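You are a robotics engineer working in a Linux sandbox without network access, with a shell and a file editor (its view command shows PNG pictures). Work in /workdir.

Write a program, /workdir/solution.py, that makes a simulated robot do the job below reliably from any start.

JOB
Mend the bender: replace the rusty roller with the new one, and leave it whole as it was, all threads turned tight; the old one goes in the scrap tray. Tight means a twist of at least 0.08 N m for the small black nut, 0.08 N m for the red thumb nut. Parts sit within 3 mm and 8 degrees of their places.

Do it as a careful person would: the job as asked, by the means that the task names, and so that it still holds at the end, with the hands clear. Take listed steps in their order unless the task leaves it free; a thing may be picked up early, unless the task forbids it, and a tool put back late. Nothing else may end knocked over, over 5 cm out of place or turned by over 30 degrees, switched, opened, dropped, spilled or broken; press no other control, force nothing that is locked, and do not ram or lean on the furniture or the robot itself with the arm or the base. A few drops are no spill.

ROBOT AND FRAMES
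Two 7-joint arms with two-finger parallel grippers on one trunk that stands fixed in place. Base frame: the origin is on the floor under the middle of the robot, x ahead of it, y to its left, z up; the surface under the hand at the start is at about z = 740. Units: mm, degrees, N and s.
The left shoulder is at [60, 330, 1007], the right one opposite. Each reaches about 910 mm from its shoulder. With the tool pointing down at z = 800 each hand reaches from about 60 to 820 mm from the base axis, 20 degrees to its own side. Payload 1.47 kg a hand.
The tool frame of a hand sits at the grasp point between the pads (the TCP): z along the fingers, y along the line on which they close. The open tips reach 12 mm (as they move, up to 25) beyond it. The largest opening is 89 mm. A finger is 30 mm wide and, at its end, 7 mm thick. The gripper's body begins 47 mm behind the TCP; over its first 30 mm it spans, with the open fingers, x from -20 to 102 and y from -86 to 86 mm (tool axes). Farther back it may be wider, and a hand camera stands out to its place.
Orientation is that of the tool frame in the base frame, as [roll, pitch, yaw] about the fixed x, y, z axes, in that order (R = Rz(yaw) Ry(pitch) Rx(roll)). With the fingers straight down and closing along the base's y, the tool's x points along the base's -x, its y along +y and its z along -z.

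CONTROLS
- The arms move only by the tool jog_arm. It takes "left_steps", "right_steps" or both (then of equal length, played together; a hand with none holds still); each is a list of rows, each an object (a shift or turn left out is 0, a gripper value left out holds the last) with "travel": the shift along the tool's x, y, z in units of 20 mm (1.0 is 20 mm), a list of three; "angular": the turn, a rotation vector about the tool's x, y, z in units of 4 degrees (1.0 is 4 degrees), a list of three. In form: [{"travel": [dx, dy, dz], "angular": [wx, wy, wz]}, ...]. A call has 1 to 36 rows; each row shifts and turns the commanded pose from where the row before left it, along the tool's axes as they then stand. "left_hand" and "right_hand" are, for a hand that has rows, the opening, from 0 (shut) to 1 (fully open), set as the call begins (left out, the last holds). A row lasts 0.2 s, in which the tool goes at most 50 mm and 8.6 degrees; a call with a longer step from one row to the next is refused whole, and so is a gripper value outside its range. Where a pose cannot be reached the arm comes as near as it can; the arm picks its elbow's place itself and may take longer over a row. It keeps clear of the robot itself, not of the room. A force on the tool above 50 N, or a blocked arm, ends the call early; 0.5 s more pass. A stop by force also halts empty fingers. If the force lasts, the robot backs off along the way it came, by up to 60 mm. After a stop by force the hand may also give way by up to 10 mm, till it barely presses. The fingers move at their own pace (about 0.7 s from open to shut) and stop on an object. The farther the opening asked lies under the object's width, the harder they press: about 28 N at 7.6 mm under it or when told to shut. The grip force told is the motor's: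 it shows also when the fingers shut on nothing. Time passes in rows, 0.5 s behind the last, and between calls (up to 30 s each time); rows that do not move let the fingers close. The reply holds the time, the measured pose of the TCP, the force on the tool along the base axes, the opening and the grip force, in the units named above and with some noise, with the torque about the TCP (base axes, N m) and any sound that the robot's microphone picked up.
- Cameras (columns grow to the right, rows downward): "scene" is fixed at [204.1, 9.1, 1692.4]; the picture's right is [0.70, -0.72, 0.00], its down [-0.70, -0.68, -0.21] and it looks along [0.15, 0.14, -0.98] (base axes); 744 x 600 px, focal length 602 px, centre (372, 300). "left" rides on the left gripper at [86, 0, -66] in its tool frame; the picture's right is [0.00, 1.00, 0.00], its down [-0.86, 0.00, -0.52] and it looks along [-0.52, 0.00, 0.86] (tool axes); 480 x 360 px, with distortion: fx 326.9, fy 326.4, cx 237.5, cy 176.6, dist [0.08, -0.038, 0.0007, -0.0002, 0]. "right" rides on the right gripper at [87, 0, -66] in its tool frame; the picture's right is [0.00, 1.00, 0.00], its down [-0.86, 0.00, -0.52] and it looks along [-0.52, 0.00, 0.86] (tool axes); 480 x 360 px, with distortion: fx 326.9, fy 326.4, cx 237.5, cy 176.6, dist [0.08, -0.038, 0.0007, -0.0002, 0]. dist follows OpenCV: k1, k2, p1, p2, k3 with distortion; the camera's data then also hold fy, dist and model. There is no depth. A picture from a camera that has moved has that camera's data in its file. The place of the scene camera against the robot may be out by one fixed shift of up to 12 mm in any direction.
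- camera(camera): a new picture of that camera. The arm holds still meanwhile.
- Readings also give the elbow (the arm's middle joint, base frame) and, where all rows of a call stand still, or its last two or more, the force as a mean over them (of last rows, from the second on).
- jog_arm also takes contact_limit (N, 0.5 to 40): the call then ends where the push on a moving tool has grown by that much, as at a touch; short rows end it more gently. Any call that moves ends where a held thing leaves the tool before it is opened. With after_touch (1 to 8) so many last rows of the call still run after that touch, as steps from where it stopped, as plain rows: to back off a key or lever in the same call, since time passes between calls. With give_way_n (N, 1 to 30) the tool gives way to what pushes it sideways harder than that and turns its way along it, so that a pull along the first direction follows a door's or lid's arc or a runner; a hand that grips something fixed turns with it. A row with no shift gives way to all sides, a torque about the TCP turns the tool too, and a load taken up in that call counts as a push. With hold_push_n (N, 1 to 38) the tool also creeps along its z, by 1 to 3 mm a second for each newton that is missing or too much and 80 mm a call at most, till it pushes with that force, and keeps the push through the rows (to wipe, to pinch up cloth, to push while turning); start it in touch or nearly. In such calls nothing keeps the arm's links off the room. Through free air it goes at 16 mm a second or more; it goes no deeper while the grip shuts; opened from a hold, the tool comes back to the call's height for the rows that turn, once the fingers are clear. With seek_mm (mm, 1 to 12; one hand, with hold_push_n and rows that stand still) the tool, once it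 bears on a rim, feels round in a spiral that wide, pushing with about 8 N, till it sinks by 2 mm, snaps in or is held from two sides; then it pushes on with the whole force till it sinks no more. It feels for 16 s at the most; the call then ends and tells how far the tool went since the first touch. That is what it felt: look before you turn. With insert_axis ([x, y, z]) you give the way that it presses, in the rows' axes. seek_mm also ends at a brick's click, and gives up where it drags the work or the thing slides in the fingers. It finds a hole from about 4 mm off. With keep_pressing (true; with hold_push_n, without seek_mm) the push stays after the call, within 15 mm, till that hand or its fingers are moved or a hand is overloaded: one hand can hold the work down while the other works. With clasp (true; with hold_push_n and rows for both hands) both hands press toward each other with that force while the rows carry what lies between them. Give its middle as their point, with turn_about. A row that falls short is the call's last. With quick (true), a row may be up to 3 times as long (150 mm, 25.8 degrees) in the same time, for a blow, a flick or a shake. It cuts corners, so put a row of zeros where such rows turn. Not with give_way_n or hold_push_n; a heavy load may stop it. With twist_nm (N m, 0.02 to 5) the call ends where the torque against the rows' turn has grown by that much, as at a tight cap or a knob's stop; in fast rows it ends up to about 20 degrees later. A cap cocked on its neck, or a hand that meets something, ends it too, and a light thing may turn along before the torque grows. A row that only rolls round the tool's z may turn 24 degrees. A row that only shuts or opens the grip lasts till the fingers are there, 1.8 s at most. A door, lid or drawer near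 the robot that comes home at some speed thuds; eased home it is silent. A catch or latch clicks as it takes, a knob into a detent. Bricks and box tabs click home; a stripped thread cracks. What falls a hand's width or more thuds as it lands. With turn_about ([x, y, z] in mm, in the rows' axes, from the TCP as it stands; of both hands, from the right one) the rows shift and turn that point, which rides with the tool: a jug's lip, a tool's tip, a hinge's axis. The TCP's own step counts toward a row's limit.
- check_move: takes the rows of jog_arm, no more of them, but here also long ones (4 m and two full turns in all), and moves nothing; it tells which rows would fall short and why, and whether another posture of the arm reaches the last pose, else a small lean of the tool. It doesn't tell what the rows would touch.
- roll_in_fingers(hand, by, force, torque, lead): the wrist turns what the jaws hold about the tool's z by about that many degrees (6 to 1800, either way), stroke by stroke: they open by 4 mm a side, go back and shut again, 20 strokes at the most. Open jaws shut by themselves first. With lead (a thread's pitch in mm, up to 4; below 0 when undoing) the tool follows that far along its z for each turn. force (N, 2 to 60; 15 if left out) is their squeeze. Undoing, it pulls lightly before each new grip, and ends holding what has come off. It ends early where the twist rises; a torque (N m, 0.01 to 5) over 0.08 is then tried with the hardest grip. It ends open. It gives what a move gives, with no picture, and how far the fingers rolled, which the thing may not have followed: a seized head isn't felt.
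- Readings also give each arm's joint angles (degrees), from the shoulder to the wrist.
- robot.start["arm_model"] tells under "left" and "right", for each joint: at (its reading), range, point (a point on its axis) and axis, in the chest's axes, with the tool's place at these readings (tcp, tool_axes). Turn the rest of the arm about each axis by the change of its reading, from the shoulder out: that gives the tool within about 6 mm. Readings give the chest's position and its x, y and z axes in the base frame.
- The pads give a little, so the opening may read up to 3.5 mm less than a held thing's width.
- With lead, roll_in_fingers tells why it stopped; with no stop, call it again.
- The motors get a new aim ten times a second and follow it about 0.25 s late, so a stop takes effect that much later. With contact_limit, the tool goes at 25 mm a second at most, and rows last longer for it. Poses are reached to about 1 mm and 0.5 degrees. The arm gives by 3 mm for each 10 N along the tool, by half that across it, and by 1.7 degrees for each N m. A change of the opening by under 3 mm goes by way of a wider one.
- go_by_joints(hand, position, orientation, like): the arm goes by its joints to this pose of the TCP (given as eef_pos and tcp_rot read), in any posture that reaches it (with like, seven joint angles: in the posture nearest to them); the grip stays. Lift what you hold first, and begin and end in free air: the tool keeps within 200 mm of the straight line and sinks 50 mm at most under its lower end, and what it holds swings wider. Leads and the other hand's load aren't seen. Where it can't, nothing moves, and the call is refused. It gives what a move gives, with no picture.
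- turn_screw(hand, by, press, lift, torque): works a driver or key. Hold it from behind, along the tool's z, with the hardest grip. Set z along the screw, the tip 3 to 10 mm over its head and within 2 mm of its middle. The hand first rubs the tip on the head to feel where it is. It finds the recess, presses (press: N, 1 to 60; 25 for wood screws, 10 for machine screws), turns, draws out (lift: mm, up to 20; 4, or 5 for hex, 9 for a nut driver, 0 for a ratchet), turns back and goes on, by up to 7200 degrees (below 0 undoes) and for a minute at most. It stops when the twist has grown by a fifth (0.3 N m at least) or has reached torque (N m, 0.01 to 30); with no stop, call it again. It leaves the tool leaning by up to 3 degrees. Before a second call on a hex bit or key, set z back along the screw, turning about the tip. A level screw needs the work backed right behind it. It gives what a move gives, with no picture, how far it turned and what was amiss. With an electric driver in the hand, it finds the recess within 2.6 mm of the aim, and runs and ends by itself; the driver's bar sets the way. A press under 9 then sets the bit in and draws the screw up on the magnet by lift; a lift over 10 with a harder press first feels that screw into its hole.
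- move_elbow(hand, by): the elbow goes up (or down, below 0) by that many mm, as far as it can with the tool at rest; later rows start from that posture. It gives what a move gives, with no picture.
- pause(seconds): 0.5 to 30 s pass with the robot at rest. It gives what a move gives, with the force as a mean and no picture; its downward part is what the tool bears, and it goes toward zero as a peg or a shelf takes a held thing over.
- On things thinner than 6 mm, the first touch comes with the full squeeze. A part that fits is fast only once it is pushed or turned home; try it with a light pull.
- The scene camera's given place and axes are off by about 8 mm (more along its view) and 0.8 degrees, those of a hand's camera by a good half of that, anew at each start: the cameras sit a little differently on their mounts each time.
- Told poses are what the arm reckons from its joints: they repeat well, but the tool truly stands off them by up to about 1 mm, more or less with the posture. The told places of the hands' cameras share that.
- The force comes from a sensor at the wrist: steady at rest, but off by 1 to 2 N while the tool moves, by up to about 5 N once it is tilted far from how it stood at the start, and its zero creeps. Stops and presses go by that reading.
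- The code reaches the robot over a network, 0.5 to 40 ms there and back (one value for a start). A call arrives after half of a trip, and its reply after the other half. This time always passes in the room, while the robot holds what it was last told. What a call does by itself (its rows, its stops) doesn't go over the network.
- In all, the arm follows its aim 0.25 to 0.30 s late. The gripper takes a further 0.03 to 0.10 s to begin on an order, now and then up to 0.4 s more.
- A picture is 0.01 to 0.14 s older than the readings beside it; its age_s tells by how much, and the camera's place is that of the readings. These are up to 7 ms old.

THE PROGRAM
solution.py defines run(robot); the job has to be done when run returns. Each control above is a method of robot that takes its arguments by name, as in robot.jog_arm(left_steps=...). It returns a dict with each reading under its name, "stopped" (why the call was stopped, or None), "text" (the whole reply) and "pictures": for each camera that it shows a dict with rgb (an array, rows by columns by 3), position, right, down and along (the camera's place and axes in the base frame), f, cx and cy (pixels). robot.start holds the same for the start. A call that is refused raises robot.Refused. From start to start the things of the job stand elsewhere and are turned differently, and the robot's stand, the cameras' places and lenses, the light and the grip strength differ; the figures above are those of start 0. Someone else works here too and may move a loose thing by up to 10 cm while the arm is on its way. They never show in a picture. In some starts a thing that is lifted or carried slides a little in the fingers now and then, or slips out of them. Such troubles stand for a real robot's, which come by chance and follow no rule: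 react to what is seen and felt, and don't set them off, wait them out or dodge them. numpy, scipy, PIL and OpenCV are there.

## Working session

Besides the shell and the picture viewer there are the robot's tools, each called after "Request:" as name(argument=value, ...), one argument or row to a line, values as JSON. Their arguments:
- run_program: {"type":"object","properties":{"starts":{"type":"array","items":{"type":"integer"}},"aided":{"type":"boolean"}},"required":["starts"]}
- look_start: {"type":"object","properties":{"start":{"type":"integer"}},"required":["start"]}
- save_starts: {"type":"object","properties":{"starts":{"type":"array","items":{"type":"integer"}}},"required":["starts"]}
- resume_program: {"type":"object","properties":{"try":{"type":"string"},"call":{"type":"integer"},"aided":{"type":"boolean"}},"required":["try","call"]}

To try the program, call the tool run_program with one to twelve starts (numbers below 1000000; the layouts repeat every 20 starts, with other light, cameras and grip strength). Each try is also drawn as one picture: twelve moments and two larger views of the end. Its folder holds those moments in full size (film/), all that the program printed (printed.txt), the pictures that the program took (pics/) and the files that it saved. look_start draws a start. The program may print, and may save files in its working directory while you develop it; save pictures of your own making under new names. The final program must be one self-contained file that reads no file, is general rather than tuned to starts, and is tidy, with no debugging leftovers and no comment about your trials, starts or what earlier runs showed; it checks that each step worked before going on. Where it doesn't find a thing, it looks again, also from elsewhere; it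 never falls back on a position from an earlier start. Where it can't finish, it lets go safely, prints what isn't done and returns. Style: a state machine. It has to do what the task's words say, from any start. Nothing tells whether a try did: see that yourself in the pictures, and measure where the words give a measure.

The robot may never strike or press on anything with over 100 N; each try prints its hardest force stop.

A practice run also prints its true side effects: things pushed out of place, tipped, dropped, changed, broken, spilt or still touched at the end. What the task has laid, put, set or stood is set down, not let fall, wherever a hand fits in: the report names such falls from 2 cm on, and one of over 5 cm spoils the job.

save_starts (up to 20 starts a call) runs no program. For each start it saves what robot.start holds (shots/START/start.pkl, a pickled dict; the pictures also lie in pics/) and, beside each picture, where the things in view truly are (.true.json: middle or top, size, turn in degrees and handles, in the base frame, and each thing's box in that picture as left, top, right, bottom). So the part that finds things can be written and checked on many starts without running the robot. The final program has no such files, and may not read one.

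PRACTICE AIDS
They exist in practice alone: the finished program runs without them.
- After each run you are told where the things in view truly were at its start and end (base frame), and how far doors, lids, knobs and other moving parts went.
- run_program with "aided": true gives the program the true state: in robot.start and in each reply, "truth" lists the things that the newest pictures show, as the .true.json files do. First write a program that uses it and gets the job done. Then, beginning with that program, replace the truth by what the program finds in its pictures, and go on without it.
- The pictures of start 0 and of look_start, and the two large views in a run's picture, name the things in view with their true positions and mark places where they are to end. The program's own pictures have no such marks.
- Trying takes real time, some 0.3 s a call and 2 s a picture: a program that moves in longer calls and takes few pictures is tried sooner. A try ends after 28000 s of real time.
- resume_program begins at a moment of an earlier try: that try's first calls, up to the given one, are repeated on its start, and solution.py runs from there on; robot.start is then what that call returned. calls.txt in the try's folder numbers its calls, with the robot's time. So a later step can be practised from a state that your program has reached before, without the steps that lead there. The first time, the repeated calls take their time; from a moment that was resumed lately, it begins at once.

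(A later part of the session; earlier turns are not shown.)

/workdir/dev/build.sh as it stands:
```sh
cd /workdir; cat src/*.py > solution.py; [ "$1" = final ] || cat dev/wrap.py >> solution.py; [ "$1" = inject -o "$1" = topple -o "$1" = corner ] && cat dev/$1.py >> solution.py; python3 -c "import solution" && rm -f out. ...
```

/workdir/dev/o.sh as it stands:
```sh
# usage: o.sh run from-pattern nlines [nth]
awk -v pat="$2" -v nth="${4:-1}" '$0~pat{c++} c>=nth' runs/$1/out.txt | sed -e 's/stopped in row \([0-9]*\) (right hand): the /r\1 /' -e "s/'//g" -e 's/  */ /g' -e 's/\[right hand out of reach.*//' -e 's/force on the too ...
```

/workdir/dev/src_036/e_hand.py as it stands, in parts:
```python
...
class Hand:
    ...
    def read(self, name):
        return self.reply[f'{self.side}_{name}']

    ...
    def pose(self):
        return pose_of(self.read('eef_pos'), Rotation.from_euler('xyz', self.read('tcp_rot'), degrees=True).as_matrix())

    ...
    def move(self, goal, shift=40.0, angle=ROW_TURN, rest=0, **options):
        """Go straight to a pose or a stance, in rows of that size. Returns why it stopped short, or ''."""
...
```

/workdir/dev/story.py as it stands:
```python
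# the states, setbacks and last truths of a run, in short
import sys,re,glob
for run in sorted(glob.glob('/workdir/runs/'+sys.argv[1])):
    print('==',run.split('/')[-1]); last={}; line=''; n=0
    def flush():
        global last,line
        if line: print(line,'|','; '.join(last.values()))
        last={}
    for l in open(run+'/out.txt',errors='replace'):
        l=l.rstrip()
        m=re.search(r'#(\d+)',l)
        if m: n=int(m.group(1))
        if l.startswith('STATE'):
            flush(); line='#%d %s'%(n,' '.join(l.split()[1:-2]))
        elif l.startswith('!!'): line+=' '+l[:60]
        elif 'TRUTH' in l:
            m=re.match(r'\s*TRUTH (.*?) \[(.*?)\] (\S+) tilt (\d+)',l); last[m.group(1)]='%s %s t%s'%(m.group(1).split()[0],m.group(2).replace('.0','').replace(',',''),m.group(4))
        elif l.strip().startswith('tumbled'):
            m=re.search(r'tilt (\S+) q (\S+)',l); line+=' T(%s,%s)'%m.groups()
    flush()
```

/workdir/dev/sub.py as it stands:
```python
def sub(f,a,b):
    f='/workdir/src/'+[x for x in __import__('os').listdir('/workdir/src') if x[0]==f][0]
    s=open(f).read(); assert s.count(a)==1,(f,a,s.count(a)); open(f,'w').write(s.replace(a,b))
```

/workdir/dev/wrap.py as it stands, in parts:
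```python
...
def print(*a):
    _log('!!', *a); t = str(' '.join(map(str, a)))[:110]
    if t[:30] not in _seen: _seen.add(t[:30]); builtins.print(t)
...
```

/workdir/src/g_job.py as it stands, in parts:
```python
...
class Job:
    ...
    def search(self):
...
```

Request:
run_program(
  starts=[117,137,157,135,155,121,127,131,134,123,128,129],
  aided=true,
)

```text
start 117: the program ran to its end; ended at 732 s after 320 calls; force stops 0; side effects: none; picture: runs/037_start117/film.png
truly, at the start (base frame, mm): new roller middle [585.0, -165.0, 758.0], turned 118.0 degrees; brass guide roller middle [576.0, 53.0, 767.0], turned -90.0 degrees; brass guide roller middle [576.0, -13.0, 767.0], turned -90.0 degrees; crank middle [553.0, -14.0, 805.0], turned -90.0 degrees; white spacer middle [553.0, 20.0, 802.0], turned -90.0 degrees; small black nut middle [576.0, 53.0, 779.0], turned -90.0 degrees; small black nut middle [576.0, -13.0, 779.0], turned -90.0 degrees; red thumb nut middle [553.0, 20.0, 813.0], turned -90.0 degrees; rusty roller middle [553.0, 20.0, 778.0], turned -90.0 degrees; scrap top [494.0, 241.0, 744.0], turned -120.0 degrees; wax tin middle [473.0, -300.0, 749.0], turned -90.0 degrees; scrap tray middle [494.0, 241.0, 754.0], turned -120.0 degrees; pick carton middle [553.0, -290.0, 749.0], turned -82.0 degrees; knob carton middle [633.0, -300.0, 752.0], turned -96.0 degrees; blue card box inner wall middle [603.0, -421.0, 741.0], turned to 0.0 degrees (shut 90.0, open 0.0); pickup carton middle [718.0, -290.0, 753.0], turned -86.0 degrees
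truly, at the end (base frame, mm): new roller middle [553.0, 20.0, 778.0], turned 90.0 degrees; brass guide roller middle [576.0, 53.0, 767.0], turned -90.0 degrees; brass guide roller middle [576.0, -13.0, 767.0], turned -90.0 degrees; crank middle [553.0, -14.0, 805.0], turned -90.0 degrees; white spacer middle [553.0, 20.0, 802.0], turned 174.0 degrees; small black nut middle [576.0, 53.0, 779.0], turned -90.0 degrees; small black nut middle [576.0, -13.0, 779.0], turned -90.0 degrees; red thumb nut middle [553.0, 20.0, 813.0], turned -120.0 degrees; rusty roller middle [493.0, 241.0, 762.0], turned -127.0 degrees; scrap top [494.0, 241.0, 744.0], turned -120.0 degrees; bender leaflet middle [783.0, 132.0, 873.0], turned -90.0 degrees; scrap tray middle [494.0, 241.0, 754.0], turned -120.0 degrees
truly, parts that move: blue card box inner wall turns from 90 (shut) to 0 (open) degrees: 0 at the start, 0 to 0 on the way, 0 at the end; blue card box right front ear turns from 90 (shut) to 0 (open) degrees: -0 at the start, -0 to -0 on the way, -0 at the end
put_on: stopped in row 2 (right hand): the held thing left the tool
put_on: the red thumb nut has slid in the fingers
The bender is mended and the rusty roller is in the scrap tray.

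start 137: the program ran to its end; ended at 640 s after 263 calls; force stops 0; side effects: none; picture: runs/037_start137/film.png
truly, at the start (base frame, mm): new roller middle [585.0, -165.0, 758.0], turned 118.0 degrees; brass guide roller middle [576.0, 53.0, 767.0], turned -90.0 degrees; brass guide roller middle [576.0, -13.0, 767.0], turned -90.0 degrees; crank middle [553.0, -14.0, 805.0], turned -90.0 degrees; white spacer middle [553.0, 20.0, 802.0], turned -90.0 degrees; small black nut middle [576.0, 53.0, 779.0], turned -90.0 degrees; small black nut middle [576.0, -13.0, 779.0], turned -90.0 degrees; red thumb nut middle [553.0, 20.0, 813.0], turned -90.0 degrees; rusty roller middle [553.0, 20.0, 778.0], turned -90.0 degrees; scrap top [494.0, 241.0, 744.0], turned -120.0 degrees; wax tin middle [473.0, -300.0, 749.0], turned -90.0 degrees; pick carton middle [553.0, -290.0, 749.0], turned -82.0 degrees; knob carton middle [633.0, -300.0, 752.0], turned -96.0 degrees; scrap tray middle [494.0, 241.0, 754.0], turned -120.0 degrees; pickup carton middle [718.0, -290.0, 753.0], turned -86.0 degrees; blue card box inner wall middle [603.0, -421.0, 741.0], turned to 0.0 degrees (shut 90.0, open 0.0)
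truly, at the end (base frame, mm): new roller middle [553.0, 20.0, 778.0], turned 90.0 degrees; brass guide roller middle [576.0, 53.0, 767.0], turned -90.0 degrees; brass guide roller middle [576.0, -13.0, 767.0], turned -90.0 degrees; crank middle [553.0, -15.0, 805.0], turned -90.0 degrees; white spacer middle [553.0, 20.0, 802.0], turned -31.0 degrees; small black nut middle [576.0, 53.0, 779.0], turned -90.0 degrees; small black nut middle [576.0, -13.0, 779.0], turned -90.0 degrees; red thumb nut middle [553.0, 20.0, 813.0], turned -1.0 degrees; rusty roller middle [494.0, 241.0, 762.0], turned -127.0 degrees; scrap top [494.0, 241.0, 744.0], turned -120.0 degrees; bender leaflet middle [783.0, 132.0, 873.0], turned -90.0 degrees; scrap tray middle [494.0, 241.0, 754.0], turned -120.0 degrees
truly, parts that move: blue card box inner wall turns from 90 (shut) to 0 (open) degrees: 0 at the start, 0 to 0 on the way, 0 at the end; blue card box wall top turns from 90 (shut) to 0 (open) degrees: 0 at the start, 0 to 0 on the way, 0 at the end
The bender is mended and the rusty roller is in the scrap tray.

start 157: the program ran to its end; ended at 944 s after 465 calls; force stops 0; side effects: none; picture: runs/037_start157/film.png
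truly, at the start (base frame, mm): new roller middle [585.0, -165.0, 758.0], turned 118.0 degrees; brass guide roller middle [576.0, 53.0, 767.0], turned -90.0 degrees; brass guide roller middle [576.0, -13.0, 767.0], turned -90.0 degrees; crank middle [553.0, -14.0, 805.0], turned -90.0 degrees; white spacer middle [553.0, 20.0, 802.0], turned -90.0 degrees; small black nut middle [576.0, 53.0, 779.0], turned -90.0 degrees; small black nut middle [576.0, -13.0, 779.0], turned -90.0 degrees; red thumb nut middle [553.0, 20.0, 813.0], turned -90.0 degrees; rusty roller middle [553.0, 20.0, 778.0], turned -90.0 degrees; scrap top [494.0, 241.0, 744.0], turned -120.0 degrees; scrap tray middle [494.0, 241.0, 754.0], turned -120.0 degrees; wax tin middle [473.0, -300.0, 749.0], turned -90.0 degrees; pick carton middle [553.0, -290.0, 749.0], turned -82.0 degrees; knob carton middle [633.0, -300.0, 752.0], turned -96.0 degrees; bender leaflet middle [783.0, 132.0, 873.0], turned -90.0 degrees; blue card box inner wall middle [603.0, -421.0, 741.0], turned to 0.0 degrees (shut 90.0, open 0.0)
truly, at the end (base frame, mm): new roller middle [553.0, 20.0, 778.0], turned 90.0 degrees; brass guide roller middle [576.0, 53.0, 767.0], turned -90.0 degrees; brass guide roller middle [576.0, -13.0, 767.0], turned -90.0 degrees; crank middle [553.0, -14.0, 805.0], turned -90.0 degrees; white spacer middle [553.0, 20.0, 802.0], turned -155.0 degrees; small black nut middle [576.0, 53.0, 779.0], turned -90.0 degrees; small black nut middle [576.0, -13.0, 779.0], turned -90.0 degrees; red thumb nut middle [553.0, 20.0, 813.0], turned -122.0 degrees; rusty roller middle [491.0, 251.0, 762.0], turned 144.0 degrees; scrap top [492.0, 252.0, 744.0], turned -119.0 degrees; bender leaflet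 middle [783.0, 132.0, 873.0], turned -90.0 degrees; scrap tray middle [492.0, 252.0, 754.0], turned -119.0 degrees
truly, parts that move: blue card box inner wall turns from 90 (shut) to 0 (open) degrees: 0 at the start, 0 to 0 on the way, 0 at the end; blue card box right front ear turns from 90 (shut) to 0 (open) degrees: -0 at the start, -0 to -0 on the way, -0 at the end
scrap: stopped in row 7 (right hand): the held thing left the tool
take: the fingers did not get round the rusty roller
drag_out: the fingers had no room round the rusty roller
The bender is mended and the rusty roller is in the scrap tray.

start 135: the program ran to its end; ended at 705 s after 338 calls; force stops 0; side effects: none; picture: runs/037_start135/film.png
truly, at the start (base frame, mm): new roller middle [717.0, -107.0, 758.0], turned -160.0 degrees; brass guide roller middle [576.0, 53.0, 767.0], turned -90.0 degrees; brass guide roller middle [576.0, -13.0, 767.0], turned -90.0 degrees; crank middle [553.0, -15.0, 805.0], turned -90.0 degrees; white spacer middle [553.0, 20.0, 802.0], turned -90.0 degrees; small black nut middle [576.0, 53.0, 779.0], turned -90.0 degrees; small black nut middle [576.0, -13.0, 779.0], turned -90.0 degrees; red thumb nut middle [553.0, 20.0, 813.0], turned -90.0 degrees; rusty roller middle [553.0, 20.0, 778.0], turned -90.0 degrees; scrap top [615.0, 260.0, 744.0], turned -87.0 degrees; scrap tray middle [615.0, 260.0, 754.0], turned -87.0 degrees; wax tin middle [473.0, -300.0, 749.0], turned -90.0 degrees; pick carton middle [553.0, -290.0, 749.0], turned -82.0 degrees
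truly, at the end (base frame, mm): new roller middle [553.0, 20.0, 778.0], turned -180.0 degrees; brass guide roller middle [576.0, 53.0, 767.0], turned -90.0 degrees; brass guide roller middle [576.0, -13.0, 767.0], turned -90.0 degrees; crank middle [554.0, -15.0, 805.0], turned -90.0 degrees; white spacer middle [553.0, 20.0, 802.0], turned 143.0 degrees; small black nut middle [576.0, 53.0, 779.0], turned -90.0 degrees; small black nut middle [576.0, -13.0, 779.0], turned -90.0 degrees; red thumb nut middle [553.0, 20.0, 813.0], turned -91.0 degrees; rusty roller middle [614.0, 258.0, 762.0], turned -133.0 degrees; scrap top [614.0, 266.0, 744.0], turned -90.0 degrees; scrap tray middle [614.0, 266.0, 754.0], turned -90.0 degrees; bender leaflet middle [869.0, 75.0, 873.0], turned -86.0 degrees
scrap: stopped in row 14 (right hand): the held thing left the tool
start_thread: the thumb nut slides over its thread, so it is face down
The bender is mended and the rusty roller is in the scrap tray.

start 155: the program ran to its end; ended at 675 s after 285 calls; force stops 0; side effects: none; picture: runs/037_start155/film.png
truly, at the start (base frame, mm): new roller middle [717.0, -107.0, 758.0], turned -160.0 degrees; brass guide roller middle [576.0, 53.0, 767.0], turned -90.0 degrees; brass guide roller middle [576.0, -13.0, 767.0], turned -90.0 degrees; crank middle [553.0, -14.0, 805.0], turned -90.0 degrees; white spacer middle [553.0, 20.0, 802.0], turned -90.0 degrees; small black nut middle [576.0, 53.0, 779.0], turned -90.0 degrees; small black nut middle [576.0, -13.0, 779.0], turned -90.0 degrees; red thumb nut middle [553.0, 20.0, 813.0], turned -90.0 degrees; rusty roller middle [553.0, 20.0, 778.0], turned -90.0 degrees; scrap top [614.0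, 260.0, 744.0], turned -87.0 degrees; wax tin middle [473.0, -300.0, 749.0], turned -90.0 degrees; pick carton middle [553.0, -290.0, 749.0], turned -82.0 degrees; scrap tray middle [614.0, 260.0, 754.0], turned -87.0 degrees
truly, at the end (base frame, mm): new roller middle [553.0, 20.0, 778.0], turned -180.0 degrees; brass guide roller middle [576.0, 53.0, 767.0], turned -90.0 degrees; brass guide roller middle [576.0, -13.0, 767.0], turned -90.0 degrees; crank middle [553.0, -14.0, 805.0], turned -90.0 degrees; white spacer middle [553.0, 20.0, 802.0], turned -4.0 degrees; small black nut middle [576.0, 53.0, 779.0], turned -90.0 degrees; small black nut middle [576.0, -13.0, 779.0], turned -90.0 degrees; red thumb nut middle [553.0, 20.0, 813.0], turned -76.0 degrees; rusty roller middle [608.0, 254.0, 762.0], turned -133.0 degrees; scrap top [614.0, 260.0, 744.0], turned -87.0 degrees; scrap tray middle [614.0, 260.0, 754.0], turned -87.0 degrees; bender leaflet middle [869.0, 75.0, 873.0], turned -86.0 degrees
The bender is mended and the rusty roller is in the scrap tray.

start 121: the program ran to its end; ended at 640 s after 251 calls; force stops 0; side effects: none; picture: runs/037_start121/film.png
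truly, at the start (base frame, mm): new roller middle [438.0, 119.0, 758.0], turned 168.0 degrees; brass guide roller middle [376.0, 53.0, 767.0], turned -90.0 degrees; brass guide roller middle [376.0, -13.0, 767.0], turned -90.0 degrees; crank middle [353.0, -14.0, 805.0], turned -90.0 degrees; small black nut middle [376.0, 53.0, 779.0], turned -90.0 degrees; small black nut middle [376.0, -13.0, 779.0], turned -90.0 degrees; red thumb nut middle [353.0, 20.0, 813.0], turned -90.0 degrees; rusty roller middle [353.0, 20.0, 778.0], turned -90.0 degrees; scrap top [307.0, 247.0, 744.0], turned -60.0 degrees; scrap tray middle [307.0, 247.0, 754.0], turned -60.0 degrees; bender leaflet middle [592.0, 131.0, 873.0], turned -91.0 degrees; pick carton middle [353.0, -290.0, 749.0], turned -82.0 degrees; knob carton middle [433.0, -300.0, 752.0], turned -96.0 degrees; wax tin middle [273.0, -300.0, 749.0], turned -90.0 degrees; pickup carton middle [518.0, -290.0, 753.0], turned -86.0 degrees
truly, at the end (base frame, mm): new roller middle [353.0, 20.0, 778.0], turned -180.0 degrees; brass guide roller middle [376.0, 53.0, 767.0], turned -90.0 degrees; brass guide roller middle [376.0, -13.0, 767.0], turned -90.0 degrees; crank middle [353.0, -14.0, 805.0], turned -90.0 degrees; small black nut middle [376.0, 53.0, 779.0], turned -90.0 degrees; small black nut middle [376.0, -13.0, 779.0], turned -90.0 degrees; red thumb nut middle [353.0, 20.0, 813.0], turned -61.0 degrees; rusty roller middle [308.0, 247.0, 762.0], turned -113.0 degrees; scrap top [307.0, 247.0, 744.0], turned -60.0 degrees; bender leaflet middle [592.0, 131.0, 873.0], turned -91.0 degrees; scrap tray middle [307.0, 247.0, 754.0], turned -60.0 degrees
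The bender is mended and the rusty roller is in the scrap tray.

start 127: the program ran to its end; ended at 735 s after 303 calls; force stops 0; side effects: none; picture: runs/037_start127/film.png
truly, at the start (base frame, mm): new roller middle [310.0, 130.0, 758.0], turned -6.0 degrees; brass guide roller middle [376.0, 53.0, 767.0], turned -90.0 degrees; brass guide roller middle [376.0, -13.0, 767.0], turned -90.0 degrees; crank middle [353.0, -15.0, 805.0], turned -90.0 degrees; small black nut middle [376.0, 53.0, 779.0], turned -90.0 degrees; small black nut middle [376.0, -13.0, 779.0], turned -90.0 degrees; red thumb nut middle [353.0, 20.0, 813.0], turned -90.0 degrees; rusty roller middle [353.0, 20.0, 778.0], turned -90.0 degrees; scrap top [304.0, 251.0, 744.0], turned -124.0 degrees; bender leaflet middle [581.0, 146.0, 873.0], turned -92.0 degrees; scrap tray middle [304.0, 251.0, 754.0], turned -124.0 degrees; pick carton middle [353.0, -290.0, 749.0], turned -82.0 degrees; knob carton middle [433.0, -300.0, 752.0], turned -96.0 degrees; wax tin middle [273.0, -300.0, 749.0], turned -90.0 degrees; pickup carton middle [518.0, -290.0, 753.0], turned -86.0 degrees
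truly, at the end (base frame, mm): new roller middle [353.0, 20.0, 778.0], turned 0.0 degrees; brass guide roller middle [376.0, 53.0, 767.0], turned -90.0 degrees; brass guide roller middle [376.0, -13.0, 767.0], turned -90.0 degrees; crank middle [353.0, -14.0, 805.0], turned -90.0 degrees; small black nut middle [376.0, 53.0, 779.0], turned -90.0 degrees; small black nut middle [376.0, -13.0, 779.0], turned -90.0 degrees; red thumb nut middle [353.0, 20.0, 813.0], turned -91.0 degrees; rusty roller middle [305.0, 251.0, 762.0], turned -113.0 degrees; scrap top [304.0, 251.0, 744.0], turned -124.0 degrees; bender leaflet middle [581.0, 146.0, 873.0], turned -92.0 degrees; scrap tray middle [304.0, 251.0, 754.0], turned -124.0 degrees
truly, parts that move: blue card box inner wall turns from 90 (shut) to 0 (open) degrees: 0 at the start, 0 to 0 on the way, 0 at the end; blue card box left front ear turns from 90 (shut) to 0 (open) degrees: -0 at the start, -0 to -0 on the way, -0 at the end; blue card box wall top turns from 90 (shut) to 0 (open) degrees: 0 at the start, 0 to 0 on the way, 0 at the end; blue card box front wall turns from 90 (shut) to 0 (open) degrees: -0 at the start, -0 to -0 on the way, -0 at the end
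put_on: stopped in row 3 (right hand): the held thing left the tool
The bender is mended and the rusty roller is in the scrap tray.

start 131: the program ran to its end; ended at 666 s after 255 calls; force stops 0; side effects: none; picture: runs/037_start131/film.png
truly, at the start (base frame, mm): new roller middle [483.0, 112.0, 758.0], turned 29.0 degrees; brass guide roller middle [376.0, 53.0, 767.0], turned -90.0 degrees; brass guide roller middle [376.0, -13.0, 767.0], turned -90.0 degrees; crank middle [353.0, -14.0, 805.0], turned -90.0 degrees; small black nut middle [376.0, 53.0, 779.0], turned -90.0 degrees; small black nut middle [376.0, -13.0, 779.0], turned -90.0 degrees; red thumb nut middle [353.0, 20.0, 813.0], turned -90.0 degrees; rusty roller middle [353.0, 20.0, 778.0], turned -90.0 degrees; scrap top [360.0, 246.0, 744.0], turned -82.0 degrees; scrap tray middle [360.0, 246.0, 754.0], turned -82.0 degrees; bender leaflet middle [668.0, 96.0, 873.0], turned -101.0 degrees; pick carton middle [353.0, -290.0, 749.0], turned -82.0 degrees; knob carton middle [433.0, -300.0, 752.0], turned -96.0 degrees; pickup carton middle [518.0, -290.0, 753.0], turned -86.0 degrees; wax tin middle [273.0, -300.0, 749.0], turned -90.0 degrees
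truly, at the end (base frame, mm): new roller middle [353.0, 20.0, 778.0], turned 1.0 degrees; brass guide roller middle [376.0, 53.0, 767.0], turned -90.0 degrees; brass guide roller middle [376.0, -13.0, 767.0], turned -90.0 degrees; crank middle [353.0, -14.0, 805.0], turned -90.0 degrees; small black nut middle [376.0, 53.0, 779.0], turned -90.0 degrees; small black nut middle [376.0, -13.0, 779.0], turned -90.0 degrees; red thumb nut middle [353.0, 20.0, 813.0], turned -1.0 degrees; rusty roller middle [359.0, 247.0, 762.0], turned -117.0 degrees; scrap top [360.0, 246.0, 744.0], turned -82.0 degrees; scrap tray middle [360.0, 246.0, 754.0], turned -82.0 degrees; bender leaflet middle [668.0, 96.0, 873.0], turned -101.0 degrees
The bender is mended and the rusty roller is in the scrap tray.

start 134: the program ran to its end; ended at 671 s after 265 calls; force stops 0; side effects: none; picture: runs/037_start134/film.png
truly, at the start (base frame, mm): new roller middle [462.0, 109.0, 758.0], turned 123.0 degrees; brass guide roller middle [376.0, 53.0, 767.0], turned -90.0 degrees; brass guide roller middle [376.0, -13.0, 767.0], turned -90.0 degrees; crank middle [353.0, -14.0, 805.0], turned -90.0 degrees; white spacer middle [353.0, 20.0, 802.0], turned -90.0 degrees; small black nut middle [376.0, 53.0, 779.0], turned -90.0 degrees; small black nut middle [376.0, -13.0, 779.0], turned -90.0 degrees; red thumb nut middle [353.0, 20.0, 813.0], turned -90.0 degrees; rusty roller middle [353.0, 20.0, 778.0], turned -90.0 degrees; scrap top [372.0, 269.0, 744.0], turned -61.0 degrees; scrap tray middle [372.0, 269.0, 754.0], turned -61.0 degrees; pickup carton middle [518.0, -290.0, 753.0], turned -86.0 degrees; bender leaflet middle [651.0, 166.0,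 873.0], turned -100.0 degrees; knob carton middle [433.0, -300.0, 752.0], turned -96.0 degrees
truly, at the end (base frame, mm): new roller middle [353.0, 20.0, 778.0], turned 91.0 degrees; brass guide roller middle [376.0, 53.0, 767.0], turned -90.0 degrees; brass guide roller middle [376.0, -13.0, 767.0], turned -90.0 degrees; crank middle [354.0, -15.0, 805.0], turned -90.0 degrees; white spacer middle [353.0, 20.0, 802.0], turned 139.0 degrees; small black nut middle [376.0, 53.0, 779.0], turned -90.0 degrees; small black nut middle [376.0, -13.0, 779.0], turned -90.0 degrees; red thumb nut middle [353.0, 20.0, 813.0], turned -1.0 degrees; rusty roller middle [373.0, 269.0, 762.0], turned -117.0 degrees; scrap top [372.0, 269.0, 744.0], turned -61.0 degrees; scrap tray middle [372.0, 269.0, 754.0], turned -61.0 degrees; bender leaflet middle [651.0, 166.0, 873.0], turned -100.0 degrees
The bender is mended and the rusty roller is in the scrap tray.

start 123: the program ran to its end; ended at 645 s after 261 calls; force stops 0; side effects: none; picture: runs/037_start123/film.png
truly, at the start (base frame, mm): new roller middle [255.0, -102.0, 758.0], turned 53.0 degrees; brass guide roller middle [376.0, 153.0, 767.0], turned -90.0 degrees; brass guide roller middle [376.0, 87.0, 767.0], turned -90.0 degrees; crank middle [353.0, 86.0, 805.0], turned -90.0 degrees; white spacer middle [353.0, 120.0, 802.0], turned -90.0 degrees; small black nut middle [376.0, 153.0, 779.0], turned -90.0 degrees; small black nut middle [376.0, 87.0, 779.0], turned -90.0 degrees; red thumb nut middle [353.0, 120.0, 813.0], turned -90.0 degrees; rusty roller middle [353.0, 120.0, 778.0], turned -90.0 degrees; scrap top [353.0, 367.0, 744.0], turned -73.0 degrees; knob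 carton middle [433.0, -200.0, 752.0], turned -96.0 degrees; pickup carton middle [518.0, -190.0, 753.0], turned -86.0 degrees; pick carton middle [353.0, -190.0, 749.0], turned -82.0 degrees; wax tin middle [273.0, -200.0, 749.0], turned -90.0 degrees; scrap tray middle [353.0, 367.0, 754.0], turned -73.0 degrees; blue card box inner wall middle [403.0, -321.0, 741.0], turned to 0.0 degrees (shut 90.0, open 0.0)
truly, at the end (base frame, mm): new roller middle [353.0, 120.0, 778.0], turned 90.0 degrees; brass guide roller middle [376.0, 153.0, 767.0], turned -90.0 degrees; brass guide roller middle [376.0, 87.0, 767.0], turned -90.0 degrees; crank middle [353.0, 85.0, 805.0], turned -90.0 degrees; white spacer middle [353.0, 120.0, 802.0], turned 118.0 degrees; small black nut middle [376.0, 153.0, 779.0], turned -90.0 degrees; small black nut middle [376.0, 87.0, 779.0], turned -90.0 degrees; red thumb nut middle [353.0, 120.0, 813.0], turned -1.0 degrees; rusty roller middle [351.0, 361.0, 762.0], turned -113.0 degrees; scrap top [353.0, 367.0, 744.0], turned -73.0 degrees; scrap tray middle [353.0, 367.0, 754.0], turned -73.0 degrees; bender leaflet middle [655.0, 228.0, 873.0], turned -92.0 degrees
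truly, parts that move: blue card box inner wall turns from 90 (shut) to 0 (open) degrees: 0 at the start, 0 to 0 on the way, 0 at the end; blue card box wall top turns from 90 (shut) to 0 (open) degrees: 0 at the start, 0 to 0 on the way, 0 at the end; blue card box right front ear turns from 90 (shut) to 0 (open) degrees: -0 at the start, -0 to -0 on the way, -0 at the end
The bender is mended and the rusty roller is in the scrap tray.

start 128: the program ran to its end; ended at 684 s after 283 calls; force stops 0; side effects: none; picture: runs/037_start128/film.png
truly, at the start (base frame, mm): new roller middle [251.0, 5.0, 758.0], turned 173.0 degrees; brass guide roller middle [376.0, 53.0, 767.0], turned -90.0 degrees; brass guide roller middle [376.0, -13.0, 767.0], turned -90.0 degrees; crank middle [353.0, -14.0, 805.0], turned -90.0 degrees; small black nut middle [376.0, 53.0, 779.0], turned -90.0 degrees; small black nut middle [376.0, -13.0, 779.0], turned -90.0 degrees; red thumb nut middle [353.0, 20.0, 813.0], turned -90.0 degrees; rusty roller middle [353.0, 20.0, 778.0], turned -90.0 degrees; scrap top [380.0, 206.0, 744.0], turned -101.0 degrees; scrap tray middle [380.0, 206.0, 754.0], turned -101.0 degrees; bender leaflet middle [654.0, 21.0, 873.0], turned -87.0 degrees; pick carton middle [353.0, -290.0, 749.0], turned -82.0 degrees; knob carton middle [433.0, -300.0, 752.0], turned -96.0 degrees; pickup carton middle [518.0, -290.0, 753.0], turned -86.0 degrees; wax tin middle [273.0, -300.0, 749.0], turned -90.0 degrees
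truly, at the end (base frame, mm): new roller middle [353.0, 20.0, 778.0], turned -180.0 degrees; brass guide roller middle [376.0, 53.0, 767.0], turned -90.0 degrees; brass guide roller middle [376.0, -13.0, 767.0], turned -90.0 degrees; crank middle [353.0, -15.0, 805.0], turned -90.0 degrees; small black nut middle [376.0, 53.0, 779.0], turned -90.0 degrees; small black nut middle [376.0, -13.0, 779.0], turned -90.0 degrees; red thumb nut middle [353.0, 20.0, 813.0], turned -1.0 degrees; rusty roller middle [379.0, 206.0, 762.0], turned -121.0 degrees; scrap top [380.0, 206.0, 744.0], turned -101.0 degrees; scrap tray middle [380.0, 206.0, 754.0], turned -101.0 degrees; bender leaflet middle [654.0, 21.0, 873.0], turned -87.0 degrees
truly, parts that move: blue card box inner wall turns from 90 (shut) to 0 (open) degrees: 0 at the start, 0 to 0 on the way, 0 at the end
put_on: stopped in row 1 (right hand): the held thing left the tool
The bender is mended and the rusty roller is in the scrap tray.

start 129: the program ran to its end; ended at 647 s after 253 calls; force stops 0; side effects: none; picture: runs/037_start129/film.png
truly, at the start (base frame, mm): new roller middle [333.0, -187.0, 758.0], turned 58.0 degrees; brass guide roller middle [376.0, 53.0, 767.0], turned -90.0 degrees; brass guide roller middle [376.0, -13.0, 767.0], turned -90.0 degrees; crank middle [353.0, -14.0, 805.0], turned -90.0 degrees; white spacer middle [353.0, 20.0, 802.0], turned -90.0 degrees; small black nut middle [376.0, 53.0, 779.0], turned -90.0 degrees; small black nut middle [376.0, -13.0, 779.0], turned -90.0 degrees; red thumb nut middle [353.0, 20.0, 813.0], turned -90.0 degrees; rusty roller middle [353.0, 20.0, 778.0], turned -90.0 degrees; scrap top [307.0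, 208.0, 744.0], turned -121.0 degrees; knob carton middle [433.0, -300.0, 752.0], turned -96.0 degrees; pickup carton middle [518.0, -290.0, 753.0], turned -86.0 degrees; pick carton middle [353.0, -290.0, 749.0], turned -82.0 degrees; bender leaflet middle [621.0, 116.0, 873.0], turned -91.0 degrees; wax tin middle [273.0, -300.0, 749.0], turned -90.0 degrees; scrap tray middle [307.0, 208.0, 754.0], turned -121.0 degrees
truly, at the end (base frame, mm): new roller middle [353.0, 20.0, 778.0], turned 90.0 degrees; brass guide roller middle [376.0, 53.0, 767.0], turned -90.0 degrees; brass guide roller middle [376.0, -13.0, 767.0], turned -90.0 degrees; crank middle [353.0, -14.0, 805.0], turned -91.0 degrees; white spacer middle [353.0, 20.0, 802.0], turned 76.0 degrees; small black nut middle [376.0, 53.0, 779.0], turned -90.0 degrees; small black nut middle [376.0, -13.0, 779.0], turned -90.0 degrees; red thumb nut middle [353.0, 20.0, 813.0], turned -1.0 degrees; rusty roller middle [308.0, 208.0, 762.0], turned -115.0 degrees; scrap top [307.0, 208.0, 744.0], turned -121.0 degrees; scrap tray middle [307.0, 208.0, 754.0], turned -121.0 degrees; bender leaflet middle [621.0, 116.0, 873.0], turned -91.0 degrees
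truly, parts that move: blue card box inner wall turns from 90 (shut) to 0 (open) degrees: 0 at the start, 0 to 0 on the way, 0 at the end; blue card box wall top turns from 90 (shut) to 0 (open) degrees: 0 at the start, 0 to 0 on the way, 0 at the end
The bender is mended and the rusty roller is in the scrap tray.
```

```bash
cd /workdir && python3 dev/story.py 037_start157 | cut -c1-200 | sed -n 12,60p; python3 dev/story.py 037_start135 | cut -c1-200 | sed -n 6,70p
```

```text
#83 lift white spacer | white 553 20 837 t4
#84 put_aside white spacer | white 508 -125 745 t0
#94 take crank | 
#103 lift crank | crank 554 -15 851 t5
#104 put_aside crank | crank 471 128 760 t0
#125 take rusty roller | 
#134 lift rusty roller | rusty 554 20 845 t0
#135 scrap rusty roller !! scrap: stopped in row 7 (right hand): the held thing left | crank 468 128 760 t0; rusty 505 154 759 t90; scrap 491 252 754 t0
#142 recover rusty roller | 
#146 search rusty roller T(88.2,0.55) | 
#157 search scrap tray | 
#170 take rusty roller !! take: the fingers did not get round the rusty roller | 
#176 recover rusty roller | 
#180 search rusty roller T(88.3,0.53) | 
#191 take rusty roller !! take: the fingers did not get round the rusty roller | 
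#197 recover rusty roller | 
#201 search rusty roller T(89.4,0.49) | 
#212 take rusty roller !! take: the fingers did not get round the rusty roller | 
#218 recover rusty roller | 
#222 search rusty roller T(88.2,0.52) | 
#233 take rusty roller | 
#233 drag_out rusty roller !! drag_out: the fingers had no room round the rusty roller | crank 460 126 760 t0; rusty 495 142 760 t90
#237 recover rusty roller | 
#241 search rusty roller T(89.0,0.51) | 
#252 search crank | 
#264 take rusty roller | 
#271 lift rusty roller | rusty 494 142 772 t90
#272 put_aside rusty roller | rusty 496 -194 758 t0
#284 search rusty roller | 
#296 take rusty roller | 
#305 lift rusty roller | rusty 495 -194 770 t0
#306 scrap rusty roller | rusty 491 251 762 t0
#321 tighten_guides None | 
#338 take new roller | 
#347 lift new roller | new 586 -165 770 t0
#348 put_on new roller | new 553 20 778 t0
#354 leave_on_post new roller | 
#358 take crank | 
#367 lift crank | crank 459 125 772 t0
#368 put_on crank | crank 553 -13 806 t0
#383 leave_on_post crank | crank 553 -15 805 t5
#387 take white spacer | 
#396 lift white spacer | white 508 -125 757 t0
#397 put_on white spacer | white 553 21 801 t0; crank 553 -13 806 t0
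#403 leave_on_post white spacer | crank 553 -15 805 t4; white 553 20 802 t4
#407 take red thumb nut | 
#417 lift red thumb nut | red 556 -100 758 t0
#418 put_on red thumb nut | red 553 20 819 t0
#424 start_thread red thumb nut | red 553 20 819 t0
#35 search scrap tray | 
#45 search new roller | 
#53 unscrew red thumb nut | white 553 20 802 t4; red 553 19 825 t2
#64 lift red thumb nut | red 553 20 839 t2
#65 put_aside red thumb nut | red 533 -100 747 t1
#75 take white spacer | 
#83 lift white spacer | white 553 20 837 t4
#84 put_aside white spacer | white 567 -124 745 t0
#94 take crank | 
#103 lift crank | crank 554 -15 851 t4
#104 put_aside crank | crank 640 -124 760 t0
#113 take rusty roller | 
#122 lift rusty roller | rusty 554 20 850 t0
#123 scrap rusty roller !! scrap: stopped in row 14 (right hand): the held thing lef | rusty 591 183 758 t0; scrap 614 266 754 t0
#135 recover rusty roller | 
#139 search rusty roller | 
#152 take rusty roller | 
#159 lift rusty roller | rusty 591 182 769 t0
#160 scrap rusty roller | rusty 614 258 762 t0
#185 tighten_guides None | 
#200 take new roller | 
#212 lift new roller | new 717 -107 770 t0
#213 put_on new roller | new 553 20 778 t0
#219 leave_on_post new roller | 
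#223 take crank | 
#232 lift crank | crank 640 -125 772 t0
#233 put_on crank | crank 554 -15 805 t4
#239 leave_on_post crank | 
#243 take white spacer | 
#252 lift white spacer | white 567 -124 756 t0
#253 put_on white spacer | white 553 20 801 t0; crank 554 -14 806 t0
#259 leave_on_post white spacer | crank 554 -15 805 t5; white 553 20 802 t4
#263 take red thumb nut | 
#271 lift red thumb nut | red 534 -100 759 t0
#272 put_on red thumb nut | red 553 20 819 t0
#278 start_thread red thumb nut !! start_thread: the thumb nut slides over its thread, so it | red 553 20 817 t0
#292 recover red thumb nut | 
#298 search red thumb nut | 
#303 screw_on None | white 553 20 802 t0; red 553 20 813 t0; crank 554 -15 806 t2
#327 inspect None | 
#336 withdraw None !! The bender is mended and the rusty roller is in the scrap | 
```

```bash
cd /workdir && sh dev/o.sh 037_start135 "STATE put_on red" 62 | cut -c1-210; echo; sh dev/o.sh 037_start157 "STATE take rusty" 22 2 | cut -c1-210
```

```text
STATE put_on red thumb nut cpu 25
 #273 jog_ 5 t496 [ 533.4 -100.1 869.1 -89.9 0.2 0.2] F [0.3, -0.2, -0.4] Mz 0.02 op 26.6 J7 -62.6 
 TRUTH red thumb nut [534.0, -101.0, 849.0] -90.0 tilt 0 [842.0, 855.0]
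 #274 jog_ 7 t498 [552.8 20.5 869.9 -89.9 0.1 0.2] F [0.4, -0.2, 0.4] Mz 0.0 op 26.6 J7 -51.4 
 TRUTH red thumb nut [554.0, 20.0, 849.0] -90.0 tilt 0 [843.0, 856.0]
 #275 jog_ 3 t499 [551.9 20.1 858.7 -89.9 0.2 0.2] F [0.1, -0.1, 0.4] Mz 0.01 op 26.6 J7 -51.3 
 TRUTH red thumb nut [553.0, 20.0, 838.0] -90.0 tilt 0 [832.0, 845.0]
 #276 pic 49
 look_at_post [552.78 20.14 740.8 ] yaw 0.2 tilt 0.0
 seen_in_hand red thumb nut [-0.42 0.52 26.2 ] (was [-0.77 0.44 26.2 ]) q 0.93
 #277 jog_ 6 t501 [552.3 20.9 849. -89.9 0.2 0.2] F [0.1, -0.2, 0.2] Mz 0.02 op 26.6 J7 -51.9 
 TRUTH red thumb nut [553.0, 21.0, 829.0] -90.0 tilt 0 [822.0, 835.0]
 #278 jog_ 7 t503 [552.5 20.6 839.8 -89.9 0.2 0.2] F [0.3, -0.3, 0.5] Mz 0.01 op 26.6 J7 -51.9 {give_way_n: 1, contact_limit: 7} r7 TOUCH
 TRUTH red thumb nut [553.0, 20.0, 819.0] -90.0 tilt 0 [813.0, 826.0]
STATE start_thread red thumb nut cpu 25
 #279 jog_ 24 t508 [ 552.1 21. 839.2 -264.5 0.2 0. ] F [-1.8, -1.2, 3.9] Mz 0.02 op 26.6 J7 110.4 {hold_push_n: 4} 
 TRUTH red thumb nut [553.0, 20.0, 819.0] 95.0 tilt 0 [812.0, 825.0]
 #280 jog_ 7 t510 [ 552.1 21. 839.2 -264.4 0.2 -0. ] F [1.1, 0.6, -1.5] Mz -0.01 op 26.6 J7 110.4 {contact_limit: 4} 
 #281 jog_ 4 t512 [ 552.1 21.1 839.2 -264.4 0.2 -0. ] F [-0.8, -0.6, 2.3] Mz -0.01 op 26.6 J7 110.4 {contact_limit: 4} 
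 #282 jog_ 1 t513 [ 552.1 21. 837.7 -264.4 0.2 -0. ] F [0.0, -0.1, 0.5] Mz 0.01 op 41.0 J7 110.3 {right_hand: 0.47} 
 #283 jog_ 32 t520 [552. 20.5 837.3 -24.4 0.4 0. ] F [0.3, -0.1, 0.1] Mz 0.01 op 41.0 J7 -110.7 
 #284 jog_ 1 t520 [552.3 20.9 838.5 -24.4 0.4 0. ] F [0.2, 1.0, 0.6] Mz 0.01 op 26.6 J7 -110.8 {right_hand: 0.0} 
 #285 jog_ 33 t528 [ 552.2 20.8 837.9 -264.7 0.1 0.1] F [-2.9, -1.1, 4.0] Mz 0.02 op 26.6 J7 111.6 {hold_push_n: 4} 
 TRUTH red thumb nut [553.0, 20.0, 818.0] -145.0 tilt 0 [811.0, 824.0]
 #286 jog_ 7 t530 [ 552.1 20.8 837.9 -264.8 0.2 0.1] F [1.0, 0.7, -2.2] Mz -0.02 op 26.6 J7 111.7 {contact_limit: 4} 
 #287 jog_ 4 t533 [ 552.2 20.8 837.9 -264.7 0.2 0.1] F [-1.5, -1.1, 2.0] Mz -0.01 op 26.6 J7 111.7 {contact_limit: 4} 
 #288 jog_ 1 t534 [ 552.4 20.4 836.6 -264.7 -0.3 -0.2] F [0.0, 0.0, 0.3] Mz 0.01 op 41.0 J7 111.3 {right_hand: 0.47} 
 #289 jog_ 33 t541 [552.4 20.2 836.2 -24.5 0.1 0.1] F [0.1, -0.1, 0.4] Mz 0.01 op 41.0 J7 -109.9 
 #290 jog_ 1 t542 [552.6 20.5 836.4 -24.5 0.1 0.1] F [1.0, 0.9, 0.4] Mz 0.01 op 27.4 J7 -109.9 {right_hand: 0.0} 
 #291 jog_ 32 t549 [ 552.2 21.1 835.5 -264.4 0.2 -0.2] F [0.5, 0.8, 3.5] Mz 0.02 op 26.6 J7 111.8 {hold_push_n: 4} 
 TRUTH red thumb nut [553.0, 20.0, 817.0] -25.0 tilt 0 [811.0, 824.0]
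 #292 jog_ 7 t551 [ 552.2 21.1 835.5 -264.4 0.1 -0.2] F [1.0, 1.1, 0.3] Mz -0.01 op 26.6 J7 111.8 {contact_limit: 4} 
!! start_thread: the thumb nut slides over its thread, so it is face down
STATE recover red thumb nut cpu 25
 #293 jog_ 6 t552 [ 552.2 21.1 835.5 -264.4 0.1 -0.2] F [-0.4, 0.1, 0.2] Mz 0.01 op 26.6 J7 111.8 {contact_limit: 10} r3 TOUCH
 #294 jog_ 1 t553 [ 552.3 20.9 835.6 -264.4 0.1 -0.2] F [0.1, -0.2, 0.4] Mz 0.01 op 41.0 J7 111.8 {right_hand: 0.47} 
 #295 jog_ 7 t555 [ 552.2 20.6 861.7 -264.4 0.1 -0.2] F [0.1, -0.2, 0.2] Mz 0.01 op 41.0 J7 112.3 {contact_limit: 10} 
 #296 jog_ 11 t558 [ 552.9 21.3 1075.6 -264.3 -0.1 -0.1] F [0.0, 0.0, 0.4] Mz 0.01 op 41.0 J7 114.9 
 #297 go_b 0 t561 [ 369. -18.7 1111.9 -115.1 -1.5 0.6] F [0.0, -0.1, 0.5] Mz 0.01 op 41.0 J7 -20.2 
STATE search red thumb nut cpu 25
 #299 jog_ 1 t563 [ 369.3 -18.6 1111.8 -115.2 -1.4 0.6] F [0.0, -0.1, 0.4] Mz 0.01 op 88.6 J7 -20.1 {right_hand: 1.0} 
 #301 jog_ 14 t566 [542.7 15.3 897.3 -29.9 0.4 -0.1] F [-0.1, -0.2, 0.3] Mz 0.02 op 88.6 J7 -110.8 
 #302 pic 50
 look_at_post [552.88 20.57 740.8 ] yaw 0.2 tilt 0.0
 seen_on_post red thumb nut [552.42 20.58 812.29] yaw 95.6 tilt 0.0 q 0.91
STATE screw_on None cpu 25
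 #304 jog_ 4 t569 [553. 21.3 869. -40. -0.2 0.1] F [-0.1, -0.2, 0.4] Mz 0.02 op 41.8 J7 -101.4 {right_hand: 0.47} 
 #305 pic 51
 look_at_post [553.25 20.27 740.8 ] yaw 0.3 tilt 0.0
 #306 jog_ 1 t570 [552.9 20.4 861.1 -40. -0.2 0.1] F [0.2, -0.1, 0.5] Mz 0.01 op 41.8 J7 -101.4 
 #307 jog_ 6 t571 [553.4 20.9 838.8 -40. -0.2 0.1] F [0.0, -0.1, 0.4] Mz 0.01 op 41.8 J7 -101.1 {contact_limit: 5} 
 #308 jog_ 1 t572 [553. 20.4 839. -40. -0. 0.1] F [-1.4, -1.7, 1.2] Mz 0.01 op 28.1 J7 -101.1 {right_hand: 0.0} 
 #309 pic 52
 seen_in_hand red thumb nut [ 0.6 -0.23 26.71] (was [-0.32 0. 26.71]) q 0.82
 #310 roll 0 t637 [552.5 21.2 835.8 29.4 -0.1 -0.1] F [0.1, -0.2, 0.3] Mz 0.02 op 42.1 J7 174.7 {by: 1800, lead: 1.0, torque: 0.2} [fingers rolled: 1190.0]
 TRUTH white spacer [553.0, 20.0, 802.0] 63.0 tilt 4 [796.0, 808.0]
 TRUTH red thumb nut [553.0, 20.0, 814.0] -134.0 tilt 0 [807.0, 820.0]
 #311 jog_ 36 t645 [552.9 21. 835.4 -65.7 -0.2 -0.1] F [0.1, -0.2, 0.3] Mz 0.02 op 42.1 J7 -68.6 
 #312 jog_ 13 t648 [553.5 21.1 835.5 29.7 -0. -0.2] F [0.1, -0.1, 0.4] Mz 0.02 op 42.1 J7 -156.2 
 #313 roll 0 t675 [ 551.9 20.4 834.4 -122.1 -0.3 0.2] F [0.1, -0.2, 0.6] Mz 0.02 op 42.5 J7 -16.3 {by: 1800, lead: 1.0, torque: 0.2} the twist at the wrist rose to the to
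 TRUTH white spacer [553.0, 20.0, 802.0] 143.0 tilt 0 [797.0, 807.0]
 TRUTH red thumb nut [553.0, 20.0, 813.0] -91.0 tilt 0 [807.0, 820.0]

STATE take rusty roller cpu 26
 #172 jog_ 21 t399 [ 497.2 160.7 834.3 -218.5 -0. 1.7] F [-0.2, 0.0, -0.3] Mz 0.01 op 43.9 J7 78.6 {right_hand: 0.5} 
 #173 pic 35
 settle rusty roller [492.63 164.52 761.15] yaw 47.6 tilt 88.2 q 0.52
 #174 jog_ 1 t400 [ 498. 161. 830. -218.5 0.1 1.7] F [-0.1, 0.3, -0.4] Mz 0.02 op 43.9 J7 78.5 
 #175 jog_ 13 t404 [ 498.7 161.3 791.8 -218.5 0.5 1.7] F [-0.2, 0.0, 0.4] Mz 0.0 op 43.9 J7 78.0 {contact_limit: 5} r13 TOUCH
 #176 jog_ 1 t404 [ 498.7 160.5 791.8 -218.4 0.2 2.1] F [-0.7, 0.3, 0.4] Mz 0.02 op 43.9 J7 78.2 {right_hand: 0.49} 
!! take: the fingers did not get round the rusty roller
STATE recover rusty roller cpu 26
 #177 jog_ 18 t408 [ 497.6 160.9 859.7 -218.5 0.2 2.1] F [-0.4, 0.1, -0.6] Mz -0.01 op 43.9 J7 79.3 {contact_limit: 10} 
 #178 jog_ 11 t411 [ 498.3 161.7 1047.3 -218.9 0.1 2.1] F [0.1, 0.2, -0.5] Mz 0.02 op 43.9 J7 84.3 
 #179 go_b 0 t414 [ 368.5 -19. 1111. -115. -1.5 0.3] F [-0.4, 0.0, -0.4] Mz 0.01 op 43.9 J7 -20.1 
STATE search rusty roller cpu 26
 #181 jog_ 1 t416 [ 369. -18.7 1111.9 -115.1 -1.5 0.4] F [-0.3, 0.0, -0.2] Mz 0.01 op 88.8 J7 -20.0 {right_hand: 1.0} 
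 #183 jog_ 12 t419 [ 454.5 164.8 938.5 -179.9 -0.1 31.2] F [-0.4, -0.3, -0.1] Mz 0.03 op 88.8 J7 84.1 
 #184 pic 36
 #186 jog_ 6 t421 [ 478.8 150.6 840.4 -151.6 -0.2 23.8] F [0.0, 0.1, -0.2] Mz 0.01 op 88.8 J7 50.9 
 #187 pic 37
 #189 jog_ 15 t424 [497.5 174.6 844. -61.8 0. -0.3] F [0.2, 0.0, -0.3] Mz 0.01 op 88.8 J7 -53.1 
 #190 pic 38
 settle rusty roller [500.05 172.61 740.2 ] yaw 19.4 tilt 0.0 q 0.13
 settle rusty roller [493.76 158.7 740.2 ] yaw -5.3 tilt 0.0 q 0.16
```

```bash
cd /workdir && cat > dev/t38.py <<'EOF'
import glob,re,pickle
import numpy as np
def parse(l):
    m=re.search(r'\[([^\]]*)\] F \[([^\]]*)\]',l); return np.array(m.group(1).split(),float),np.array(m.group(2).split(','),float)
for d in sorted(glob.glob('runs/0[23]*_*')):
    try: L=open(d+'/out.txt').read().split('\n')
    except: continue
    if d<'runs/028': continue
    st=None; prev=None; out=[]
    for i,l in enumerate(L):
        if l.startswith('STATE'): st=l[6:]
        elif st and st.startswith('start_thread') and ' jog_' in l:
            if prev and 'hold_push' in prev:
                a,fa=parse(prev); b,fb=parse(l)
                out.append('%.1f/%.1f>%.1f%s'%(b[2]-a[2],fa[2],fb[2],'T' if 'TOUCH' in l else ''))
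            prev=l
    if out: print(d[5:].replace('start',''),' '.join(out),end=' | ')
EOF
python3 dev/t38.py
```

```text
028_9 0.0/3.2>0.2 | 029_23 0.0/3.1>1.1 | 029_28 0.0/2.8>-0.3 | 029_29 0.0/2.5>-0.3 | 029_30 0.0/1.9>-0.5 | 029_37 0.0/3.8>-0.6 0.0/4.5>-0.2 0.0/4.5>-0.3 | 030_24 0.0/4.0>2.0 | 030_25 0.0/2.5>-0.7 | 030_31 1.8/2.6>-0.3 0.0/2.6>-0.7 | 030_35 0.0/3.1>-1.4 | 031_21 0.0/3.0>0.8 | 031_22 0.0/3.4>0.3 | 031_26 0.0/2.2>0.8 | 031_27 0.0/2.6>-0.6 | 031_32 0.0/3.7>0.2 | 031_34 0.0/3.4>-0.1 | 032_40 0.0/3.9>-2.3 0.1/4.5>-2.8 | 032_42 0.0/2.8>-0.2 | 032_44 0.0/4.4>1.6 | 032_46 1.1/3.8>0.1 0.0/5.0>1.1 | 032_48 0.0/5.0>-0.1 | 033_61 0.1/4.8>-0.2 | 033_62 0.0/3.2>-0.3 | 033_63 0.0/5.2>0.3 | 033_67 0.0/3.2>-0.7 | 033_68 0.0/2.6>0.8 | 033_69 0.0/4.2>0.2 | 033_71 0.0/4.5>-0.6 | 033_74 0.0/4.8>-0.4 | 033_75 0.0/4.0>-0.4 0.0/3.5>0.7 | 033_77 0.0/4.7>0.1 | 033_80 0.0/3.7>-0.2 | 033_82 0.0/3.6>-0.3 | 034_83 0.0/4.0>-0.3 | 034_85 0.0/5.7>0.2 | 034_87 0.0/1.7>-0.4 | 034_90 0.0/4.1>-2.9 0.0/4.8>-0.4 0.0/3.1>-3.1 0.0/3.3>-2.9 | 034_91 0.0/4.2>0.5 | 034_93 0.1/3.6>0.5 | 034_95 0.0/2.4>0.1 | 034_97 0.0/4.8>0.4 | 035_100 0.0/4.2>0.0 | 035_101 0.0/3.9>-0.2 | 035_102 0.1/2.4>-0.9 | 035_103 0.0/5.7>0.7 | 035_104 0.0/3.0>1.6 | 035_105 0.0/5.3>0.3 | 035_106 0.0/2.8>-0.3 | 035_107 0.0/3.1>-1.0 | 035_81 0.0/4.8>-0.1 | 035_84 0.0/3.0>-0.1 | 035_90 0.0/3.3>-0.1 | 035_97 0.0/5.0>0.0 | 036_108 0.1/4.1>-0.8 | 036_109 0.0/3.8>0.3 | 036_110 0.0/4.8>-0.4 | 036_111 0.0/3.4>0.2 | 036_112 0.0/3.6>0.3 | 036_113 0.0/4.8>1.7 | 036_114 0.0/3.7>-0.1 | 036_115 0.0/2.3>-3.0 0.0/3.3>0.5 | 036_116 0.1/3.6>-3.0 0.0/3.0>-3.1 0.0/3.3>-0.5 | 036_118 0.0/4.3>0.5 | 036_119 0.0/3.2>0.1 | 037_117 0.0/4.6>0.2 | 037_121 0.0/3.0>1.4 | 037_123 0.0/2.8>-0.2 | 037_127 0.0/4.0>0.3 | 037_128 0.0/2.7>-0.1 | 037_129 0.0/4.0>0.4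 | 037_131 0.0/4.4>-0.7 | 037_134 0.0/3.7>-0.1 | 037_135 0.0/3.9>-1.5 0.0/4.0>-2.2 0.0/3.5>0.3 | 037_137 0.0/4.4>0.4 | 037_155 0.0/3.7>0.6 | 037_157 0.0/3.9>-0.1 | 
```

```bash
cd /workdir && cat > dev/e38.py <<'EOF'
import sys; sys.path.insert(0,'/workdir/dev')
from sub import sub
sub('g','''            if hand.move(here + [0, 0, 3.5, 0, 0, 0], shift=0.5, contact_limit=4):
''','''            hand.move(here + [0, 0, 5, 0, 0, 0], shift=0.5, contact_limit=4)
            if hand.pose[2, 3] < here[2] + 0.8:
''')
EOF
python3 dev/e38.py && sh dev/build.sh; cat dev/o.sh; grep -c . runs/037_start135/printed.txt; cat runs/037_start135/printed.txt
```

```text
1902 solution.py
# usage: o.sh run from-pattern nlines [nth]
awk -v pat="$2" -v nth="${4:-1}" '$0~pat{c++} c>=nth' runs/$1/out.txt | sed -e 's/stopped in row \([0-9]*\) (right hand): the /r\1 /' -e "s/'//g" -e 's/  */ /g' -e 's/\[right hand out of reach.*//' -e 's/force on the tool changed by as much.*/TOUCH/' | grep -v "#[0-9]* move 0" | cut -c1-170 | head -$3
3
scrap: stopped in row 14 (right hand): the held thing left the tool
start_thread: the thumb nut slides over its thread, so it is face down
The bender is mended and the rusty roller is in the scrap tray.
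```

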